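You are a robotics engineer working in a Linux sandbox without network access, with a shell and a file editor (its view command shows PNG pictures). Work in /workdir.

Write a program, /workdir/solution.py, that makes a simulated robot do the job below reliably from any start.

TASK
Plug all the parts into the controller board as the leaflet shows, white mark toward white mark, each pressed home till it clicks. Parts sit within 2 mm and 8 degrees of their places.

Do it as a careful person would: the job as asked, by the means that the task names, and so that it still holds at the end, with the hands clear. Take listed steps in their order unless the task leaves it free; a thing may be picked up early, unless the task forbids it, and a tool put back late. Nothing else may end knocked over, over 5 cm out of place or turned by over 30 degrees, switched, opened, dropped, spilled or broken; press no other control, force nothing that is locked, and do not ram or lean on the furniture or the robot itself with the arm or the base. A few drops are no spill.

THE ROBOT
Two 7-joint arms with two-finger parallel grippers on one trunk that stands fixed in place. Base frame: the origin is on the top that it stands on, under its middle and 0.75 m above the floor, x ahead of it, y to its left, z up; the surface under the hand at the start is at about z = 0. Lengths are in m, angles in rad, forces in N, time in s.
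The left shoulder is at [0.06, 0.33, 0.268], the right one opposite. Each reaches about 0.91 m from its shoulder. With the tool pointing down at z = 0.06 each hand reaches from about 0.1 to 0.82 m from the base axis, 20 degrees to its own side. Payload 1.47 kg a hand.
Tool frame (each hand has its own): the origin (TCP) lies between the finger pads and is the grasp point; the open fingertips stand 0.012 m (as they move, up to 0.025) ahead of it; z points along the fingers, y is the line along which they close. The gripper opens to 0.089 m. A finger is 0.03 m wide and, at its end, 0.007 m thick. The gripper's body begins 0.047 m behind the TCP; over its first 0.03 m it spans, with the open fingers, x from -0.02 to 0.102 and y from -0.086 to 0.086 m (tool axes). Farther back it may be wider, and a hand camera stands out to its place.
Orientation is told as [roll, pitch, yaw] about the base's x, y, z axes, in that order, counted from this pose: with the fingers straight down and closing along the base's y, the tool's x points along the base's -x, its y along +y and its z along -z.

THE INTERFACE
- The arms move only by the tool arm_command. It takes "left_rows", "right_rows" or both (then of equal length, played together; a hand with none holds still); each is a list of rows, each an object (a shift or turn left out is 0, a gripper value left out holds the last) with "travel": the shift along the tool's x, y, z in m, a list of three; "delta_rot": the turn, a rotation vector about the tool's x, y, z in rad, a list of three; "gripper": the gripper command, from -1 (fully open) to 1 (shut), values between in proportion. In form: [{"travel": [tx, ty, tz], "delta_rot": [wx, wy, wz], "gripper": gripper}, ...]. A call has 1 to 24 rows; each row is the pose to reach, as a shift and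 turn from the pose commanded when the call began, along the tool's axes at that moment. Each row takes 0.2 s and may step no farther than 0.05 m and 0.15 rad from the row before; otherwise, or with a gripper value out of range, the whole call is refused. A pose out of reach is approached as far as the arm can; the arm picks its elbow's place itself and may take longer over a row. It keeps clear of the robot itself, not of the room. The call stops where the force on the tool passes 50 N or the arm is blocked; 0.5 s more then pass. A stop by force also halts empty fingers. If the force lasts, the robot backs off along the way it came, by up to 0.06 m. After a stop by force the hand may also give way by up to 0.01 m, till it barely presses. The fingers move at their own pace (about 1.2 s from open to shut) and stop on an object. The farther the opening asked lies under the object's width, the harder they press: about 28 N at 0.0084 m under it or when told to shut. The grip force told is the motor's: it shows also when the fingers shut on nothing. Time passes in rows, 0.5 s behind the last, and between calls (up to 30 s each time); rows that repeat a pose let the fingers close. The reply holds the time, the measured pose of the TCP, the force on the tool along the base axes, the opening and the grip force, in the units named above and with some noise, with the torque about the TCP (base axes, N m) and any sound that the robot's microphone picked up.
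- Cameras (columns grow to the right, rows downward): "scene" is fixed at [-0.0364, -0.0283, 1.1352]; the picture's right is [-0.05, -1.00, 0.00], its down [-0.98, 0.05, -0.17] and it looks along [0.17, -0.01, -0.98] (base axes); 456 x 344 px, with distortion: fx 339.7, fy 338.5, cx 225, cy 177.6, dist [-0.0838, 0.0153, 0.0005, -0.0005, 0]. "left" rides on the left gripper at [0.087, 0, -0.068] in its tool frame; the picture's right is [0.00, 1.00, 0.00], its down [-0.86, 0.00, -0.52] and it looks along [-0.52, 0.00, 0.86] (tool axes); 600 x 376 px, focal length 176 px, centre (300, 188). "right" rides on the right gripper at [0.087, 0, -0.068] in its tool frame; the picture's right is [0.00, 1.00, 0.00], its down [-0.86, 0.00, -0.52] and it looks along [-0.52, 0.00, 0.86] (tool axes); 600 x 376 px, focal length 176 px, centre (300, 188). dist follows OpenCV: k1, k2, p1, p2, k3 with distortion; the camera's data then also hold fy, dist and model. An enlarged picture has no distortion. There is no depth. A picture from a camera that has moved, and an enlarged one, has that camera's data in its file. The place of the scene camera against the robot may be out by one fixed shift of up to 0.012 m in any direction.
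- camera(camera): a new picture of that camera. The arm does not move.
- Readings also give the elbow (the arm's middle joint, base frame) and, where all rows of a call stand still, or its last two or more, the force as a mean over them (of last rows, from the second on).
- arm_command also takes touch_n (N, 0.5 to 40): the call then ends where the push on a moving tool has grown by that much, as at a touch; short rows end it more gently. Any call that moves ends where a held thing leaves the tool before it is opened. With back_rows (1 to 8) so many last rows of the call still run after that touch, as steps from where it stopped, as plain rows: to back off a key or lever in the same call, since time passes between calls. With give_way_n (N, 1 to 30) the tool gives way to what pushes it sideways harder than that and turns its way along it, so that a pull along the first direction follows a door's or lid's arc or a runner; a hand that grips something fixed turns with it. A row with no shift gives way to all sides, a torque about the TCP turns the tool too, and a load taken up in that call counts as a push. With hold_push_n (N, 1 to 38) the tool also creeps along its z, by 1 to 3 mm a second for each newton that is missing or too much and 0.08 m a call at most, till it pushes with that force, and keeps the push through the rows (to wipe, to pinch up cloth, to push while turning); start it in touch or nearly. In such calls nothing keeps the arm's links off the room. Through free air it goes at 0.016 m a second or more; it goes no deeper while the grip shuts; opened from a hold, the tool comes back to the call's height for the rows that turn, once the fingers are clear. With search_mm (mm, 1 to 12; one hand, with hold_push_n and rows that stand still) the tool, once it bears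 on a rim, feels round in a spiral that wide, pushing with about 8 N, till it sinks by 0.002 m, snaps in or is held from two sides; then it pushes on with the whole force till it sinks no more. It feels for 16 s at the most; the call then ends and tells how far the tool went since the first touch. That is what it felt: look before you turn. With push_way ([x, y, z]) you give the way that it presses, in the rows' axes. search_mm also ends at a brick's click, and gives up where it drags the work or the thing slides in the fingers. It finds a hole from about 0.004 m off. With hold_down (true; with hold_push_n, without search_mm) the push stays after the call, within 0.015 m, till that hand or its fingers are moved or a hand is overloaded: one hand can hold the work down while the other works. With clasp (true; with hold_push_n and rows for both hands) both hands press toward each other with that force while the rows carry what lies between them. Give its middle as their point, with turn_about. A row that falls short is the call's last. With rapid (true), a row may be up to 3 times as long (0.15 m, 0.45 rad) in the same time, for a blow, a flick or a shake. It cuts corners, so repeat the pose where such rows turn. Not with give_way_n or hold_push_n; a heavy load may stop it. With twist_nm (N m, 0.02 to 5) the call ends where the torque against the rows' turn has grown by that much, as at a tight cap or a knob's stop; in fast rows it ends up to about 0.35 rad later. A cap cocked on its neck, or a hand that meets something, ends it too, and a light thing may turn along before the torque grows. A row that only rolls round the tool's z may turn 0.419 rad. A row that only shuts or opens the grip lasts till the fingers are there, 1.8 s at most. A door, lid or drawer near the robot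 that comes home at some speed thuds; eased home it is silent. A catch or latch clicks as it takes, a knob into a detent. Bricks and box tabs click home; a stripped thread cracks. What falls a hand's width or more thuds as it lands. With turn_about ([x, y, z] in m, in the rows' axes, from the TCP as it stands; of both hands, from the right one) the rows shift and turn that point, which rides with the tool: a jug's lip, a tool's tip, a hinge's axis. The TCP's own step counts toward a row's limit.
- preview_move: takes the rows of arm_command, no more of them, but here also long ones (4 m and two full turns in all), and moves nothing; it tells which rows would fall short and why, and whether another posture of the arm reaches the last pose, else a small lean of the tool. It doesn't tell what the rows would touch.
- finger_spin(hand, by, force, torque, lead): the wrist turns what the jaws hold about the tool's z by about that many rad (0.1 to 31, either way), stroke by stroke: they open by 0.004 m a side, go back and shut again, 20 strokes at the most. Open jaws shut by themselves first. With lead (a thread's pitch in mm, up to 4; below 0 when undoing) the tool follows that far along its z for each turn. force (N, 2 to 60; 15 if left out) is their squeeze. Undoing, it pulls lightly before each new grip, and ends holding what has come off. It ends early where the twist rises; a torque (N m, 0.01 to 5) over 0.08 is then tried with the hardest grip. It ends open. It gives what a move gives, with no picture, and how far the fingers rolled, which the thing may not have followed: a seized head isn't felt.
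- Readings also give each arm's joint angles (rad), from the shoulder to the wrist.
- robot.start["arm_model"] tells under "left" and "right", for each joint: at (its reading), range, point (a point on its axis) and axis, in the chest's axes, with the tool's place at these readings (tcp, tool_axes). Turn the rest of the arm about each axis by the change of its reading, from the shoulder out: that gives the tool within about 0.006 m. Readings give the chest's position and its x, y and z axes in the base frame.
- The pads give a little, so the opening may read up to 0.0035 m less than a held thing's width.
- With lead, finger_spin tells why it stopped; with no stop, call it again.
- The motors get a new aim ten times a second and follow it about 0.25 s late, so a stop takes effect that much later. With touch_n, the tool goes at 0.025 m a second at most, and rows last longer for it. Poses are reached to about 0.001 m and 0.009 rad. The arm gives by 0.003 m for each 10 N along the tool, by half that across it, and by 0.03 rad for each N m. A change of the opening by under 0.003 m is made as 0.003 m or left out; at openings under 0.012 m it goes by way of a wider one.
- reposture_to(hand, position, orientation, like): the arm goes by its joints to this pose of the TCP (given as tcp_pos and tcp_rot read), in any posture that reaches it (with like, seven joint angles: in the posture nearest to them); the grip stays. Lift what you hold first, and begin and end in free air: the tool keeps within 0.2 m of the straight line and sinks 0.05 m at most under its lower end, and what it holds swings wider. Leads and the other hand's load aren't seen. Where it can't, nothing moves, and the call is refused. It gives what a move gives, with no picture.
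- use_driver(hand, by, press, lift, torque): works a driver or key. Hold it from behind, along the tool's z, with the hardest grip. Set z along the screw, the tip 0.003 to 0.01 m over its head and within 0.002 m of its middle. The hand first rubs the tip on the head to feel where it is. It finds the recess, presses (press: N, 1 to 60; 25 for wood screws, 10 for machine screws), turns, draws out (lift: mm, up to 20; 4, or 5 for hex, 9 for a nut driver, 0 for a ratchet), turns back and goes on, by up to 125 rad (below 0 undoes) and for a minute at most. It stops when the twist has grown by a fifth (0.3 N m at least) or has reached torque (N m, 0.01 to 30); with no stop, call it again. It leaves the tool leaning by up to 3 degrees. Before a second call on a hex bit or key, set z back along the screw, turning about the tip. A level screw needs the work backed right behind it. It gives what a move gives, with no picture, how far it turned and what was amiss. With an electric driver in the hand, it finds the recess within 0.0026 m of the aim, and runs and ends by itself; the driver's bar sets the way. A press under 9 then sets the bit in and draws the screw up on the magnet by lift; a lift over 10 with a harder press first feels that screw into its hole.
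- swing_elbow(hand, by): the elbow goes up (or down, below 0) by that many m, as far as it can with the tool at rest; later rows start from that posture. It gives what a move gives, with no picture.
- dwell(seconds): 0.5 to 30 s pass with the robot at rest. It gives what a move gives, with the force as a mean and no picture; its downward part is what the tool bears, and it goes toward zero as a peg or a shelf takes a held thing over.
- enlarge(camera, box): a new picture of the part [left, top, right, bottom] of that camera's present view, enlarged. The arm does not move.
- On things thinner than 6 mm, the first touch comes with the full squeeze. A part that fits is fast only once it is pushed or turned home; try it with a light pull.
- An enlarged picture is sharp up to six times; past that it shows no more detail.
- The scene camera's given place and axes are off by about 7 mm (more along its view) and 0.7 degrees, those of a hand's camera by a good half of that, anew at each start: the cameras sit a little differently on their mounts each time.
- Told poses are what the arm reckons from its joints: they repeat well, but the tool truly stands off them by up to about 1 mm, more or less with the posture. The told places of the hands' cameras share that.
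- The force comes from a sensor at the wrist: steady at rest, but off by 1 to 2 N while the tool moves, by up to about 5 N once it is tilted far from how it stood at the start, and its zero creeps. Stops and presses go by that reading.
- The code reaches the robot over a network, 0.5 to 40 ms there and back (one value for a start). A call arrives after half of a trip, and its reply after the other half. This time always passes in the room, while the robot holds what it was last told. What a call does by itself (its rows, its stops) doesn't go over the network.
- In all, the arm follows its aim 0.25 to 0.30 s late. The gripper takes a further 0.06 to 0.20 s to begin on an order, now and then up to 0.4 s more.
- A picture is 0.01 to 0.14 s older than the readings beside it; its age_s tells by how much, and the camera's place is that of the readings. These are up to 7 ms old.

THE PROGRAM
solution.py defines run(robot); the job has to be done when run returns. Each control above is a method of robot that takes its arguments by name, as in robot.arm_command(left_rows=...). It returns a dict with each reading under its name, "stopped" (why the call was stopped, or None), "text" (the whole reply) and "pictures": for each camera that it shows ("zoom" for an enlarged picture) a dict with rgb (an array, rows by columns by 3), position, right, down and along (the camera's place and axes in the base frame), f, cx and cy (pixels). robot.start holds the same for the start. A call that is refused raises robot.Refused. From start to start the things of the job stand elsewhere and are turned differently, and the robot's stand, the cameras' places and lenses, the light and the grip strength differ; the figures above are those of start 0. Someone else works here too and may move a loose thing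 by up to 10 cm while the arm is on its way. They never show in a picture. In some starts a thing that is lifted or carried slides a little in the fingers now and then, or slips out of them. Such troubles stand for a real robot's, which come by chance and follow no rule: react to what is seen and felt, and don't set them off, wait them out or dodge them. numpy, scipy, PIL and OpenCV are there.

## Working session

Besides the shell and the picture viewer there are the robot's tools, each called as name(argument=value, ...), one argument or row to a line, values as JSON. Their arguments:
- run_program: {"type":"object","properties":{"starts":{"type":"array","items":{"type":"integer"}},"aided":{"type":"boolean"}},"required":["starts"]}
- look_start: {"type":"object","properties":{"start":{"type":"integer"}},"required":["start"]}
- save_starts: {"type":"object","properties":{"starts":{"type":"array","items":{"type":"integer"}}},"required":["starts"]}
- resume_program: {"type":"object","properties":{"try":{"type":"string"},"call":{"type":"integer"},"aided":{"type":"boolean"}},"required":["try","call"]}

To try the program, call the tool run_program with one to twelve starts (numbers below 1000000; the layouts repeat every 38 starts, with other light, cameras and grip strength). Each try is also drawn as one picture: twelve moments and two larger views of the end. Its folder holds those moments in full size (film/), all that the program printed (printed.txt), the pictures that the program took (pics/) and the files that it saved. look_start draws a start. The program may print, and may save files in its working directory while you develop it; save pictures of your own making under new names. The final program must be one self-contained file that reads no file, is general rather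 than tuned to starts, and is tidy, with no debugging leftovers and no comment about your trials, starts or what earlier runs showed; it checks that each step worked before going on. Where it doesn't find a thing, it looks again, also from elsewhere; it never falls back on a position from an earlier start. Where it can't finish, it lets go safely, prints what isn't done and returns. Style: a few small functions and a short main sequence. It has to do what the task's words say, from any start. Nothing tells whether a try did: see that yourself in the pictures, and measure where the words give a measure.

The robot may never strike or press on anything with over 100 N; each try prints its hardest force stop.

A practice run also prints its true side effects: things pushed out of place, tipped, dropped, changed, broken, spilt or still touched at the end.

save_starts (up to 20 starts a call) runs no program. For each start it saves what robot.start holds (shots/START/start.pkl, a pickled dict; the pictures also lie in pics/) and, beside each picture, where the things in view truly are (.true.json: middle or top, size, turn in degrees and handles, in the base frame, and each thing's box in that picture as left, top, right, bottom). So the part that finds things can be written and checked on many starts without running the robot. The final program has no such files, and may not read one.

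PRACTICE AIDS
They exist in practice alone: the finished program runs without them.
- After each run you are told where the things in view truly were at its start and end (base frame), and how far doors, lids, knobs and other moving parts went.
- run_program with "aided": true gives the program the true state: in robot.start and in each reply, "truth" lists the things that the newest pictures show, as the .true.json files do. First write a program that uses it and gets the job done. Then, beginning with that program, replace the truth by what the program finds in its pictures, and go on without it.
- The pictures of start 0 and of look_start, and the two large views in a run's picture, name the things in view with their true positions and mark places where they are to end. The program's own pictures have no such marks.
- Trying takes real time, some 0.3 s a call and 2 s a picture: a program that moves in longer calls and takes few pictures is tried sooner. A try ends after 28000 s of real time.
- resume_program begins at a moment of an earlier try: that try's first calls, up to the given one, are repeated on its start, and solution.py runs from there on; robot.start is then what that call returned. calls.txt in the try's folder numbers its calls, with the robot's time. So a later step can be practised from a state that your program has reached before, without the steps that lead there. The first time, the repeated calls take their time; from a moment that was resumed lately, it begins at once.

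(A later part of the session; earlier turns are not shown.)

```bash
cd /workdir && cat src/c_parts.py src/f_plan.py
```

```text
# ---------------------------------------------------------------- the parts' shapes (mm)
# A part's frame has its origin under the middle of its foot, z up, and the white mark toward -x.

HUES = {'blue': 220, 'green': 135, 'red': 1, 'yellow': 52, 'brown': 20, 'orange': 29, 'purple': 264, 'screen': 70}
COLOURS = ['floor', *HUES, 'black', 'metal', 'mark', 'hole']
Face = namedtuple('Face', 'colour corners normal')


def box(colour, depth, width, low, high, x=0, y=0):
    """The faces of a box; one of no depth or height is a patch on another's face."""
    corners = MM * grid([x - depth / 2, x + depth / 2], [y - width / 2, y + width / 2], [low, high])
    sides = [(2, 1)] if low == high else [(0, int(x > 0))] if depth == 0 else product(range(3), (0, 1))
    return [Face(colour, corners.take(end, axis).reshape(4, 3)[[0, 1, 3, 2]], (2 * end - 1) * np.eye(3)[axis])
            for axis, end in sides]


def drum(colour, diameter, low, high):
    """The mantle, which has no one normal, and the ends of a cylinder; one of no height is a round patch."""
    ring = turn(2, np.arange(24) * np.pi / 12)[:, :, 0] * diameter / 2
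    foot, top = MM * (ring + (0, 0, low)), MM * (ring + (0, 0, high))
    faces = [Face(colour, np.vstack([foot, top]), np.zeros(3)), Face(colour, foot, -UP), Face(colour, top, UP)]
    return faces if low < high else [faces[1 + (high > 0)]]


def shell(low, high, step):
    """Points all over the faces of a box."""
    points = grid(*(np.linspace(a, b, int((b - a) / step) + 2) for a, b in zip(low, high)))
    return points[(np.isclose(points, low) | np.isclose(points, high)).any(3)]


def skin(solid, round):
    """Points all over a solid."""
    corners = np.vstack([face.corners for face in solid])
    if round:
        return np.linspace(corners[:24], corners[24:48], 24).reshape(-1, 3)
    return shell(corners.min(0), corners.max(0), 1.5 * MM)


class Kind:
    """A kind of part: its telling colour, its solids as lists of faces and how many turns of it look alike.

    Its socket's rim and, once it is seated, its foot lie so many mm over the board; the socket is wider by a wall.
    """

    def __init__(self, name, colour, solids, turns=1, round=False, rim=8, foot=4, wall=2.5):
        self.name, self.colour, self.turns, self.round = name, colour, turns, round
        self.rim, self.foot, self.wall = rim * MM, foot * MM, wall * MM
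        self.faces = [face for solid in solids for face in solid]
        self.corners = np.vstack([face.corners for face in self.faces])
        self.ends = np.cumsum([0] + [len(face.corners) for face in self.faces])
        self.normals = np.array([face.normal for face in self.faces])
        self.levels = np.array([solid[0].corners[:, 2].mean() for solid in solids for _ in solid])
        self.colours = np.array([0] + [COLOURS.index(face.colour) for face in self.faces])
        self.tints = {face.colour for face in self.faces}
        self.size = np.ptp(self.corners, axis=0)
        self.middle, self.area = self.size * UP / 2, (self.size / MM).prod() ** (2 / 3)
        self.spot = np.vstack([face.corners for face in self.faces if face.colour == colour]).mean(0)
        self.skin = np.vstack([skin(solid, round) for solid in solids])
        sides = np.arange(0, 360, 5 if round else 90)
        self.stable = [np.eye(3), turn(1, np.pi), *map(self.lying, turn(2, np.radians(sides)))]
        self.rests = self.stable[:3 if round else 2 + 4 // turns]

    def lying(self, roll):
        """How the part lies on one of its sides."""
        leans = turn(1, np.radians(np.arange(-115, -65, 0.5))) @ roll
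        return leans[np.argmax(((self.corners - self.middle) @ leans[:, 2].T).min(0))]

    def resting(self, rotation, x, y, floor):
        """The pose in which the part, turned so, has its middle over a point and rests on a level."""
        shift = -rotation @ self.middle
        return pose((x + shift[0], y + shift[1], floor - (self.corners @ rotation[2]).min()), rotation)

    def settled(self, placed):
        """The pose into which the part falls when it is let go of so."""
        top = max((placed[:3, :3] @ rest[2] for rest in self.stable), key=lambda top: top[2])
        rotation = Rotation.from_rotvec(np.cross(top, UP)).as_matrix() @ placed[:3, :3]
        return self.resting(rotation, *apply(placed, self.middle)[:2], apply(placed, self.corners)[:, 2].min())

    def alike(self, first, second):
        """Whether two poses are turned so much the same that they call for the same handling."""
        across, upright = first[:3, 0] @ second[:3, 0], first[2, 2] > 0.7
        if first[:3, 2] @ second[:3, 2] < 0.9:
            return False
        if upright and self.turns == 1:
            return across > 0.9
        return self.round or abs(across) > 0.9


def plug(ways):
    width = 0.8 + 7.6 * ways
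    body = box('green', 15, width, 8, 23.7) + box('mark', 4, 11, 23.7, 23.7, -5.3)
    for y in 7.5 * (np.arange(ways) - (ways - 1) / 2):
        body += box('hole', 0, 4.4, 11.8, 16.6, 7.5, y) + box('metal', 4, 4, 23.7, 23.7, 1.5, y)
    return Kind(f'{ways}-way plug', 'green', [box('green', 12, width - 1.3, 0, 8), body])


def fuse(colour):
    blades = [box('metal', 2, 8, 0, 9, y=y) for y in (-8.5, 8.5)]
    solids = [*blades, box(colour, 8, 27.5, 9, 28), box(colour, 10, 29.5, 28, 31)]
    return Kind(f'{colour} fuse', colour, solids, turns=2, rim=11)


PLUGS, FUSES = [plug(ways) for ways in (2, 3, 4)], [fuse('yellow'), fuse('red')]
RELAY = Kind('relay', 'blue', [
    box('black', 27, 21, 0, 7),
    box('blue', 28, 22, 7, 33.5) + box('mark', 4.4, 13, 33.5, 33.5, -10.7) + box('mark', 3, 14.5, 33.5, 33.5, 4.4)])
CAPACITOR = Kind('capacitor', 'brown', [
    drum('brown', 21.8, 0, 35) + drum('metal', 17, 35.5, 35.5) + box('mark', 5, 6.5, 35.9, 35.9, -8.3)
    + box('mark', 0, 6, 2, 34, -10.9)], round=True)
DRIVER = Kind('motor driver', 'red', [
    box('black', 21, 15.5, 0, 8), box('red', 23, 17, 8, 10) + box('mark', 4, 12, 10, 10, -9),
    box('red', 16, 15, 10, 22.6, 1.8)])
BUZZER = Kind('buzzer', 'black', [drum('black', 24.7, 0, 19) + drum('mark', 5, 19, 19)], turns=12, round=True)
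PROCESSOR = Kind('processor', 'purple', [
    box('black', 24, 50, 0, 9), box('purple', 27, 53, 9, 11) + box('mark', 4.5, 14.5, 11, 11, -11),
    box('metal', 18, 22, 11, 14, y=7.5), box('metal', 8, 8, 11, 14.5, y=-22.5)])
KNOB = Kind('knob', 'orange', [drum('orange', 20.7, 0, 18) + drum('hole', 7, 0, 0) + box('mark', 9, 3, 18.9, 18.9, -5.6)],
            round=True, rim=19, foot=9, wall=-2)
DISPLAY = Kind('display', 'screen', [
    box('black', 27, 54, 0, 8),
    box('blue', 31, 57.5, 8, 17.7) + box('screen', 19, 50, 17.7, 17.7, 3) + box('mark', 4, 14, 17.7, 17.7, -12)])


class Socket(namedtuple('Socket', 'kind x y')):
    """The kind of part that a socket takes and its place in the board's frame (mm)."""

    def seat(self, board):
        return board @ pose((self.x * MM, self.y * MM, self.kind.foot))

    def corners(self, board):
        outline = self.kind.corners * (*(1 + 2 * self.kind.wall / self.kind.size[:2]), 0) + (self.x * MM, self.y * MM, 0)
        return apply(board, np.vstack([outline, outline + self.kind.rim * UP]))

    def tints(self):
        return {self.kind.colour} if self.kind in PLUGS + FUSES else set()


# In the leaflet's order.
SOCKETS = [Socket(kind, x, y) for kind, x, row in (
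    (PLUGS[0], 82, [110]), (PLUGS[1], 82, [60]), (PLUGS[2], 82, [5]), (FUSES[0], 82, [-58]), (FUSES[1], 82, [-112]),
    (RELAY, 25.7, [110, 60, 10]), (CAPACITOR, 27.6, [-55, -110]), (DRIVER, -27.1, [110, 60]), (BUZZER, -27.1, [-110]),
    (PROCESSOR, -27.1, [-22]), (KNOB, -75.8, [-25, -95]), (DISPLAY, -77.8, [80])) for y in row]


# ---------------------------------------------------------------- room for the arms

OPEN, PLAY, HOVER = 0.089, 0.005, 0.08
# One finger, from the middle of its tip's inner edge, and the rest of the hand, in the tool's axes (mm).
FINGER = MM * np.vstack([shell((-15, 0, -38), (15, 7, 0), 5), shell((-8, 7, -38), (8, 13, -10), 7),
                         shell((-18, 0, -72), (18, 42, -38), 11)])
BODY = MM * np.vstack([shell(low, high, 16) for low, high in (
    ((-32, -54, -80), (32, 54, -43)), ((-62, -54, -155), (41, 54, -78)), ((32, -18, -105), (102, 18, -57)),
    ((102, -18, -105), (115, 18, -70)), ((-48, -48, -290), (48, 48, -155)))])


def reach(opening):
    """How far the fingertips stand ahead of the TCP."""
    return 0.0252 - 2.6 * (opening - 0.018) ** 2


def fingers(*openings):
    one = np.vstack([FINGER + (0, opening / 2, reach(opening)) for opening in openings])
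    return np.vstack([one, one * (1, -1, 1)])


def strain(joints, before):
    """How awkward postures are: twisted, stretched, folded, near the joints' limits or far from the one before."""
    margins, change = np.minimum(joints - JOINT_LOW, JOINT_HIGH - joints), np.abs(joints - before)
    swing, lean, twist, elbow, _, wrist, _ = joints.T
    return (joints ** 2 @ (0.1, 0, 0.4, 0, 0.4, 0, 0) + 2 * (np.maximum(0.6 - margins, 0) ** 2).sum(1)
            + 2.5 * np.maximum(-np.cos(swing) * np.sin(lean), 0) * np.abs(twist)
            + 8 * np.maximum(1.2 - elbow, 0) ** 2 + 8 * np.maximum(elbow - 2.7, 0) + 2 * np.maximum(0.3 - wrist, 0) ** 2
            + 1.5 * (wrist * before[5] < 0) + 0.2 * change[:, :6].max(1) + 0.06 * change[:, 6])


def pieces(side, start, end):
    """The postures that part a move by the joints into pieces in which the tool neither strays nor sags much."""
    tcp = forward(side, np.linspace(start, end, 12))[2]
    stray = np.linalg.norm(tcp - np.linspace(tcp[0], tcp[-1], 12), axis=1).max()
    if stray < 0.15 and tcp[:, 2].min() > tcp[[0, -1], 2].min() - 0.03:
        return [end]
    return pieces(side, start, (start + end) / 2) + pieces(side, (start + end) / 2, end)


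def tucked(side, joints):
    """The posture that points the same way as this one, with the hand drawn in and up."""
    x, y, _ = forward(side, joints)[1] - SHOULDER[side]
    return np.array([np.arctan2(y, x) * JOINT_SIGN[side][0], -0.2, 0, 1.8, 0, 1.8, joints[6]])


class Room:
    """What a map of heights leaves free for the fingers, the hand and the forearm."""

    def __init__(self, heights):
        self.near, self.wide = cv2.dilate(heights, disc(2)), cv2.dilate(heights, disc(6))
        self.far, self.low = cv2.dilate(heights, np.ones((101, 101), np.uint8)), np.minimum(self.wide, 0.06)

    @staticmethod
    def above(heights, points):
        return (points[..., 2] - heights[cells(points)]).min(-1)

    def gaps(self, tool, *openings):
        """How far the hand could still sink: if it is placed well, and if it is some mm off to a side."""
        tips, body = apply(tool, fingers(*openings)), self.above(self.wide, apply(tool, BODY))
        return min(self.above(self.near, tips), body), min(self.above(self.wide, tips), body - 0.005)

    def forearm_gap(self, side, joints):
        """The room that the forearm has to spare from what is under it and from the other arm's shoulder."""
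        elbow, wrist, _, _ = forward(side, joints)
        forearm = np.linspace(elbow, wrist, 10, axis=-2)
        from_other = np.linalg.norm((forearm - SHOULDER[side] * (1, -1, 1))[..., :2], axis=-1).min(-1)
        return np.minimum(self.above(self.far, forearm) - 0.06, from_other - 0.22)

    def postures(self, side, tool):
        joints = inverse(side, tool)
        return joints[self.forearm_gap(side, joints) > 0]

    def passable(self, side, start, end, points, tight):
        """Whether the arm, with these points of the tool, goes by its joints from one posture to another in free air.

        Within a hand's width of the tight postures it need only be getting clear, of low things and of tall ones.
        """
        path, count = np.vstack([tight, np.linspace(start, end, 30)]), len(tight)
        _, _, tcp, axes = forward(side, path)
        hand = tcp[:, None] + points @ axes.transpose(0, 2, 1)
        spare = np.array([self.above(self.low, hand) - 0.025, self.above(self.wide, hand) - 0.025, self.forearm_gap(side, path)])
        nearness = ramp(np.linalg.norm(tcp[:, None] - tcp[:count], axis=2), 0.12, 0)
        return (spare > (nearness * (spare[:, None, :count] - 2 * MM)).min(2, initial=0))[:, count + 1:-1].all()


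# ---------------------------------------------------------------- planning

# A grip holds the part at a pose in the tool's frame; the jaws come to it with an opening and shut to a width.
# A step carries the part so to a goal: its seat, or a free spot.
Grip = namedtuple('Grip', 'cost arm joints hold opening width')
Step = namedtuple('Step', 'cost grip goal seats')


def squeeze(skin, give):
    """Where the pads meet a part that gives so far, from its points between the fingertips: (extent, middle, width)."""
    aside, ahead = np.abs(skin[:, 0]) - 0.015, skin[:, 2]
    may, surely = skin[(aside < 1.5 * MM) & (ahead < 1.5 * MM), 1], skin[(aside < -MM) & (ahead < -MM)]
    touched = [surely[np.abs(surely[:, 1] - end) < give] for end in (may.min(initial=1), may.max(initial=-1))]
    if min(map(len, touched)) == 0:
        return 0, None, None
    extent = min(np.ptp(points, axis=0).sum() for points in touched)
    return extent, np.mean([points.mean(0) for points in touched], axis=0), np.ptp(may)


def squared(rotation):
    """A part's turn with that of its axes set plumb that is nearest to it."""
    axis = np.argmax(np.abs(rotation[2]))
    top = rotation[:, axis] * np.sign(rotation[2, axis])
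    return Rotation.from_rotvec(np.cross(top, UP)).as_matrix() @ rotation


def flips(kind, placed):
    """How often a part has to be tipped over before it can be seated; a fuse is seated straight from its side."""
    return max(int(1.5 - np.clip(placed[2, 2] / 1.4, -0.51, 0.51)) - (kind in FUSES), 0)


def cheapest(steps):
    return min((step for step in steps if step and step.cost < np.inf), key=lambda step: step.cost, default=None)


class Planner:
    """Finds the next step toward seating a part in a socket."""

    def __init__(self, bench, arms, part, socket, barred):
        self.bench, self.arms, self.part, self.kind, self.socket, self.barred = bench, arms, part, part.kind, socket, barred
        self.heights = bench.heights(without=part)
        self.room, self.known = Room(self.heights), {}

    def effort(self, arm, tool, before):
        """What it costs an arm to come down to a pose, infinite if it can't or has failed there, and the posture."""
        roughly = arm, *np.rint(tool[:3] * (10, 10, 10, 25)).flat
        if roughly not in self.known:
            self.known[roughly] = [self.room.postures(arm.side, raised(tool, lift)) for lift in (0, HOVER)]
        low, high = self.known[roughly]
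        if not (len(low) and len(high)) or any(arm is other and close(tool, failed, 0.02, 0.2) for other, failed in self.barred):
            return np.inf, None
        joints = low[np.argmin(strain(low, before))]
        far = max(np.linalg.norm((tool[:3, 3] - SHOULDER[arm.side])[:2]) - 0.5, 0)
        return (strain(low, before).min() + strain(high, joints).min()) / 2 + 4 * far, joints

    def placings(self, placed, rotation, across, give):
        """Good places for the hand, so turned, round a part: (cost, tool pose, width)."""
        kind, lying = self.kind, placed[2, 2] < 0.7
        middle, skin = apply(placed, kind.middle), apply(placed, kind.skin)
        span, tilt = np.ptp(skin @ rotation[:, 1]), np.arccos(np.clip(-rotation[2, 2], -1, 1))
        for offset in MM * (np.arange(-18, 19, 3) if lying else np.arange(-12, 13, 6)):
            tool = pose(middle + offset * across - reach(span) * rotation[:, 2], rotation)
            gap, safe_gap = self.room.gaps(tool, span, span + 2 * PLAY)
            over_foot = middle[2] - 0.015 * np.sin(tilt) - skin[:, 2].min()
            for lift in {max(1.5 * MM - gap, height * MM - over_foot) for height in ([2] if lying else [4, 6.5, 9, 11.5, 14])}:
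                tips = middle + offset * across + lift * UP
                extent, touch, width = squeeze((skin - tips) @ rotation, give)
                if extent > 0.004:
                    touch = tips + rotation @ touch
                    lever = np.linalg.norm(np.cross(touch - middle, rotation[:, 1]))
                    cost = 4 * ramp(extent, 0.024, 0) + 80 * lever + 1.5 * ramp(safe_gap + lift, MM, -0.002)
                    yield cost, raised(tool, lift) @ pose((0, (touch - tips) @ rotation[:, 1], 0)), width

    def grips(self, placed, askew=False):
        """The ways to take a part with the hand clear of all else, best first; if askew, also by its corners."""
        axes, found = squared(placed[:3, :3]) if askew else placed[:3, :3], []
        plumb = np.argmax(np.abs(axes[2]))
        down, count = -np.sign(axes[2, plumb]) * axes[:, plumb], 48 if askew else 12 if self.kind.round and plumb == 2 else 4
        tilts = (0, 20, 40) if placed[2, 2] > 0.7 and not askew else (0, 15, 30, 37, 45, 52, 60)
        for spin, tilt in product(np.arange(count) * 2 * np.pi / count, {*tilts, *np.negative(tilts)}):
            closing = Rotation.from_rotvec(down * spin).apply(axes[:, plumb - 1])
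            straight = np.c_[np.cross(closing, down), closing, down]
            rotation = straight @ turn(1, np.radians(tilt))
            placings = self.placings(placed, rotation, straight[:, 0], 0.008 if askew else 0.0003)
            for cost, tool, width in sorted(placings, key=lambda entry: entry[0])[:7]:
                cramped = self.room.gaps(raised(tool, HOVER), OPEN)[1] < 0.015
                for arm in self.arms:
                    effort, joints = self.effort(arm, tool, arm.joints)
                    effort += 0.3 * arm.parked() - 1.5 * arm.hovers(tool) + 2 * cramped + askew * abs(np.sin(2 * spin))
                    found.append(Grip(cost + effort, arm, joints, np.linalg.inv(tool) @ placed,
                                      width + 2 * PLAY if cramped else OPEN, width))
        return sorted((grip for grip in found if grip.cost < np.inf), key=lambda grip: grip.cost)

    def seatings(self, placed):
        """The steps that carry a part straight to its seat."""
        for grip, spin in product(self.grips(placed), range(self.kind.turns)):
            seat = self.socket.seat(self.bench.board) @ pose(rotation=turn(2, 2 * np.pi * spin / self.kind.turns))
            tool = seat @ np.linalg.inv(grip.hold)
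            tilt, facing = np.arccos(np.clip(-tool[2, 2], -1, 1)), abs(tool[:3, 1] @ self.bench.board[:3, 1])
            beyond = (apply(tool, CAMERA) - seat[:3, 3]) @ self.bench.board[:3, 0]
            if tilt < (1.1 if self.kind in FUSES else 0.4) and beyond < 0.03:
                gap, safe_gap = self.room.gaps(tool, grip.width, grip.width + 2 * PLAY)
                if gap > -0.004:
                    cost = 2 * ramp(gap, 0, -0.004) + ramp(safe_gap, 0, -0.01) + 4 * tilt - 0.3 * facing + 2 * (grip.width > 0.04)
                    yield Step(grip.cost + cost + self.effort(grip.arm, tool, grip.joints)[0], grip, seat, True)

    def spots(self, placed):
        """Level places with room round them, well apart: (cost, point)."""
        room = MM * cv2.distanceTransform(np.uint8(self.bench.level & (self.heights < TRAY_RIM - MM)), cv2.DIST_L2, 3)
        points = sheet(np.array([0.1, -0.65, 0]), (45, 130), 0.01).reshape(-1, 3)
        points = points[room[cells(points)] > np.linalg.norm(self.kind.size[:2]) / 2 + 0.015]
        points[:, 2] = self.heights[cells(points)]
        ends = placed[:3, 3], self.socket.seat(self.bench.board)[:3, 3]
        inland = MM * cv2.distanceTransform(np.uint8(self.bench.level), cv2.DIST_L2, 3)
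        costs = (3.6 * ramp(room[cells(points)], 0.06, 0) + 3 * ramp(inland[cells(points)], 0.13, 0)
                 + sum(np.linalg.norm(points - end, axis=1) for end in ends))
        kept = []
        for index in np.argsort(costs):
            if all(np.linalg.norm(points[index] - other) > 0.05 for _, other in kept):
                kept.append((costs[index], points[index]))
        return kept[:24]

    def set_downs(self, placed, tip_over, askew=False):
        """The steps that carry a part to a free spot, as it rests or tipped toward upright by about a quarter turn."""
        ways = {}
        for grip in self.grips(placed, askew):
            held = np.linalg.inv(grip.hold)
            for way, lean in product((1, -1), (0, 0.28)) if tip_over else [(0, 0)]:
                quarter, back = Rotation.from_rotvec(way * np.outer((np.pi / 2, -lean), held[:3, 1])).as_matrix()
                rest = squared(placed[:3, :3] @ quarter) @ back
                tool = self.kind.resting(rest, 0, 0, 0) @ held
                useful = (not tip_over or rest[2, 2] > placed[2, 2] + 0.5) and not (self.kind in FUSES and abs(rest[2, 2]) > 0.7)
                if useful and apply(tool, np.vstack([fingers(grip.width), BODY]))[:, 2].min() > 1.5 * MM:
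                    cost = grip.cost + np.arccos(np.clip(-tool[2, 2], -1, 1)) * (1 if tip_over else 3) + 25 * lean
                    ways.setdefault((grip.arm, held[:3, :3].round(2).tobytes()), (cost, grip, rest))
        for (cost, grip, rest), (spot_cost, spot) in product(sorted(ways.values(), key=lambda way: way[0])[:6], self.spots(placed)):
            for yaw in np.arange(12) * np.pi / 6:
                goal = self.kind.resting(turn(2, yaw) @ rest, *spot)
                tool = goal @ np.linalg.inv(grip.hold)
                gap, safe_gap = self.room.gaps(tool, grip.width + 2 * PLAY)
                if gap > MM:
                    cramped = 2 * ramp(safe_gap, MM, -0.005) + goal[0, 2]
                    yield Step(cost + spot_cost + cramped + self.effort(grip.arm, tool, grip.joints)[0], grip, goal, False)

    def first_step(self, placed, set_downs):
        """The best first step of a way to seat the part with so many set-downs between, at that way's cost; or None."""
        steps = self.set_downs(placed, flips(self.kind, placed) == set_downs) if set_downs else self.seatings(placed)
        tried, best = [], None
        for step in sorted((step for step in steps if step.cost < np.inf), key=lambda step: step.cost):
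            if step.seats:
                return step
            if len(tried) == 8 or best and best.cost < step.cost + 3 + 6 * set_downs:
                break
            if not any(close(step.goal, goal, 0.1, 0.7) for goal in tried):
                tried.append(step.goal)
                if after := self.first_step(self.kind.settled(step.goal), set_downs - 1):
                    best = cheapest([best, step._replace(cost=step.cost + 3.5 + after.cost)])
        return best

    def plan(self):
        """The next step by the shortest way, by a longer one if that is awkward, or else just out of a tight spot; or None."""
        needed = max(flips(self.kind, self.part.pose), self.bench.uneven(self.part))
        best = self.first_step(self.part.pose, needed)
        if not best or needed < 2 and best.cost > 8 + 5 * (needed + (self.kind in FUSES)):
            best = cheapest([best, self.first_step(self.part.pose, needed + 1)])
        return best or cheapest(self.set_downs(self.part.pose, False, askew=True)) or self.first_step(self.part.pose, 0)
```

```bash
cd /workdir && cat dev/hooks.py; cat lg.sh mk.sh
```

```text
# ======== dev logging (not part of the final program)
import pickle, time, re, traceback
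np.set_printoptions(precision=1, suppress=True, linewidth=200)
LOG = open('log.txt', 'w'); NOW = [0]; TRUTH = [None]; NPIC = [0]; BOARD = [None]
def log(*a): print(f'{NOW[0]:6.1f}', *a, file=LOG, flush=True)
class Spy:
    def __init__(s, r): s.r, s.start, s.Refused, s.n = r, r.start, r.Refused, 0
    def __getattr__(s, name):
        def f(**k):
            s.n += 1
            try: rep = getattr(s.r, name)(**k)
            except s.Refused as e: log('  REFUSED', name, e, np.array(k.get('like', [])), np.array(k.get('position', [])) * 1e3); raise
            NOW[0] = rep.get('time_s', NOW[0]); TRUTH[0] = rep.get('truth', TRUTH[0])
            side = k.get('hand') or ('left' if 'left_rows' in k else 'right' if 'right_rows' in k else None)
            extra = ' | '.join(l for l in rep['text'].split('\n') if not re.match(r'(time_s|left_|right_|chest|\w+ joints allow)', l))
            if name in ('arm_command', 'reposture_to'):
                o = {a: b for a, b in k.items() if a in ('touch_n', 'hold_push_n', 'search_mm')}
                log(f'  #{s.n} {name[:3]} {side[0]}', np.array(rep[side + '_tcp_pos']) * 1e3, 'F', np.array(rep[side + '_force']), f"w {rep[side + '_grip_width'] * 1e3:.1f}", o or '',
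                    str(np.array(rep[side + '_joint angles'])) + ('*' if np.abs(np.array(rep[side + '_joint angles']) - k['like']).max() > .3 else '') if 'like' in k else '', rep['stopped'] or '', extra[:300])
            elif name == 'preview_move' and 'every row' not in extra: log('  preview', extra[:300])
            return rep
        return f
def pdesc(p):
    T = p.pose; d = T[:3, 0] if T[2, 2] > .7 else T[:3, 2]
    return f"{p.kind.name} {p.middle() * 1e3} tilt {np.degrees(np.arccos(np.clip(T[2, 2], -1, 1))):.0f} dir {np.degrees(np.arctan2(d[1], d[0])):.0f} up {'xyz'[np.abs(T[2, :3]).argmax()]} m {p.margin:.0f}"
def tdesc(T): return f"({T[:3, 3] * 1e3} tilt {np.degrees(np.arcsin(np.clip(-T[2, 0], -1, 1))):.0f} yaw {np.degrees(np.arctan2(-T[0, 1], T[1, 1])):.0f})"
def near_truth(point):
    if not TRUTH[0]: return ''
    T = TRUTH[0]; T = T['things'] if isinstance(T, dict) and 'things' in T else T
    if isinstance(T, dict): T = [t for v in T.values() for t in (v['things'] if isinstance(v, dict) else v)]
    T = [t for t in T if 'centre' in t]
    if not T: return ''
    t = min(T, key=lambda t: np.linalg.norm(t['centre'] - point)); return f"TRUE {t['name'][:12]} err {(point - t['centre']) * 1e3} yaw {t.get('yaw')} tilt {t.get('tilt')}"
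def hook(owner, name, after=None, before=None):
    f = owner[name] if isinstance(owner, dict) else getattr(owner, name)
    def g(*a, **k):
        t = time.process_time()
        if before: before(*a, **k)
        try: r = f(*a, **k)
        except Trouble as e: log('!!', name, type(e).__name__, e if not isinstance(e, Barred) else tdesc(e.args[1])); raise
        if after: after(r, time.process_time() - t, *a, **k)
        return r
    owner.__setitem__(name, g) if isinstance(owner, dict) else setattr(owner, name, g)
def dump(name, views):
    pickle.dump([(v.arm.side, v.arm.mount, v.arm.cast, BOARD[0], v.told, v.focal, v.centre, cv2.imencode('.png', v.rgb)[1], v.opening) for v in views], open(name, 'wb'))
def shot(view, tag):
    NPIC[0] += 1; dump(f'v{NPIC[0]:03}_{tag}.pkl', [view]); return NPIC[0]
def all_truth():
    T = TRUTH[0] or []; T = T['things'] if isinstance(T, dict) and 'things' in T else T
    if isinstance(T, dict): T = [t for v in T.values() for t in (v['things'] if isinstance(v, dict) else v)]
    return [t for t in T if 'centre' in t]
def before_seek(b, views): OLD[0] = list(b.loose); BOARD[0] = b.board
def after_seek(r, t, b, views):
    tag = 'survey' if len(views) == 4 else 'search'
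    dump(f'{tag}{int(NOW[0])}.pkl', views); log(f'SEEK {tag} {t:.0f}s', len(b.loose), 'board', b.board[:3, 3] * 1e3, 'missing', [k.name for k in b.missing().elements()])
    if tag == 'survey': pickle.dump(((b.ground.astype('f2'), b.slopes.astype('f2')), b.level, b.board, [(p.kind.name, p.pose) for p in b.loose], [SOCKETS.index(s) for s in b.seated]), open(f'bench{int(NOW[0])}.pkl', 'wb'))
    else: pickle.dump((b.board, [(p.kind.name, p.pose) for p in OLD[0]], [SOCKETS.index(s) for s in b.seated], all_truth()), open(f'state{int(NOW[0])}.pkl', 'wb'))
    for p in b.loose:
        if p not in OLD[0]: log('    ' if tag == 'survey' else 'FOUND', pdesc(p), near_truth(p.middle()) if tag == 'search' else '')
hook(Bench, 'seek', after_seek, before_seek)
hook(Bench, 'inspect', lambda r, t, b, p, v: log(f'INSPECT v{shot(v, "part")} {t:.1f}s', r, pdesc(p), 'q', np.array([a.belief(p.kind, p.pose) for a in p.patches]), near_truth(p.middle())))
hook(Planner, 'plan', lambda s, t, P: log(f'PLAN {t:.1f}s', P.kind.name, s and f"{s.grip.arm.side} c {s.cost:.1f} w {s.grip.width * 1e3:.1f} {tdesc(P.part.pose @ np.linalg.inv(s.grip.hold))} -> {'SEAT' if s.seats else 'spot'} {tdesc(s.goal @ np.linalg.inv(s.grip.hold))}"))
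OLD = [None, None]
def after_sight(r, t, view, board, point):
    if r is not None: BOARD[0] = r
    log(f'SIGHT v{shot(view, "board")}', r is not None and (len(match_marks(view, find_marks(view, .15), r)[1]), (apply(r @ np.linalg.inv(board), point) - point) * 1e3),
        near_truth(apply(view.arm.tool, view.arm.load.min(0) / 2 + view.arm.load.max(0) / 2)) if len(view.arm.load) else '')
hook(globals(), 'sight_board', after_sight)
hook(Arm, 'insert', lambda r, t, arm, tool, depth: log('INSERT', r, 'click' if arm.clicked else 'silent', (arm.tool - tool)[:3, 3] * 1e3), lambda arm, tool, depth: log('HOME', tool[:3, 3] * 1e3))
def before_take(job, part, grip, exactly): OLD[1:] = [grip, part]; log('TAKE', part.kind.name)
hook(Job, 'take', None, before_take)
hook(globals(), 'calibrate', lambda r, t, arm, views, b: log('CAL', arm.side, arm.mount[:3, 3] * 1e3, rotvec(arm.mount[:3, :3]) * 1e3, r is not None and r[:3, 3] * 1e3))
for _n in ('advance', 'survey', 'search'): hook(Job, _n)
hook(Job, 'press', None, lambda j, arm, k, seat: log('PRESS top', (seat[2, 3] + k.size[2] + reach(0)) * 1e3))
hook(Job, 'put_back', None, lambda *a: log('PUTBACK'))
hook(Job, 'fill', lambda r, t, job, s: log('FILLED', s.kind.name, s in job.seated))
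class Enough(BaseException): pass
def cap(job, socket):
    if NOW[0] > CAP: raise Enough
CAP = 3300
_advance = Job.advance
Job.advance = lambda job, socket: cap(job, socket) or _advance(job, socket)
_run = run
def run(robot):
    try: _run(Spy(robot))
    except Enough: log('CAPPED')
    except Exception: log(traceback.format_exc()); raise
#!/bin/bash
# lg.sh RUN [from] [to]: log between times
awk -v a=${2:-0} -v b=${3:-1e9} '$1+0>=a && $1+0<=b' /workdir/runs/$1*/log.txt | sed "s/  */ /g; s/\[ /[/g; s/^ //; s/{'touch_n': /T/; s/{'hold_push_n': /P/; s/'search_mm': /S/; s/stopped in row [0-9]* ([a-z]* hand): the force on the tool changed by as much as was asked[^|]*/TOUCH /g; s/stopped in row [0-9]* ([a-z]* hand): it sank and bears again, or is held from two sides/SANK/g; s/the [a-z]* tool went since the first touch//; s/; the commanded pose is now the measured one//g; s/ arm / /; s/reposture_to it found no way there; nothing moved//" | grep -v '^[0-9.]* [a-z0-9 -]* \[.*\] tilt [0-9]* dir' | cut -c1-${W:-200}
#!/bin/bash
# mk.sh [extra dev files]: builds solution.py
cd /workdir; cat src/[a-h]_*.py "$@" > solution.py; python -c "import ast;ast.parse(open('solution.py').read())"; wc -l solution.py
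```

```bash
cd /workdir && W=170 ./lg.sh 027_start33 | grep -v REFUSED | grep -n -E "PLAN.*display" | head -3; grep -n "PRESS" runs/027_start33/log.txt | head -5
```

```text
867:2065.0 PLAN 1.7s display left c 12.2 w 57.5 ([196.6 384.4 34.8] tilt 40 yaw -180) -> spot ([251.4 400.8 34.8] tilt 40 yaw -150)
871:2072.1 PLAN 1.6s display left c 10.5 w 57.5 ([197.1 383.9 34.8] tilt 40 yaw 180) -> spot ([251.4 400.8 34.8] tilt 40 yaw -150)
881:2090.2 PLAN 0.2s display right c 4.7 w 31.0 ([251.2 397.9 37.4] tilt -20 yaw -60) -> SEAT ([203.2 246.7 53.4] tilt -20 yaw -90)
183: 501.2 PRESS top 69.0576
364: 878.0 PRESS top 78.8576
461:1139.6 PRESS top 78.8576
518:1258.1 PRESS top 78.8576
594:1457.6 PRESS top 81.25760000000001
```

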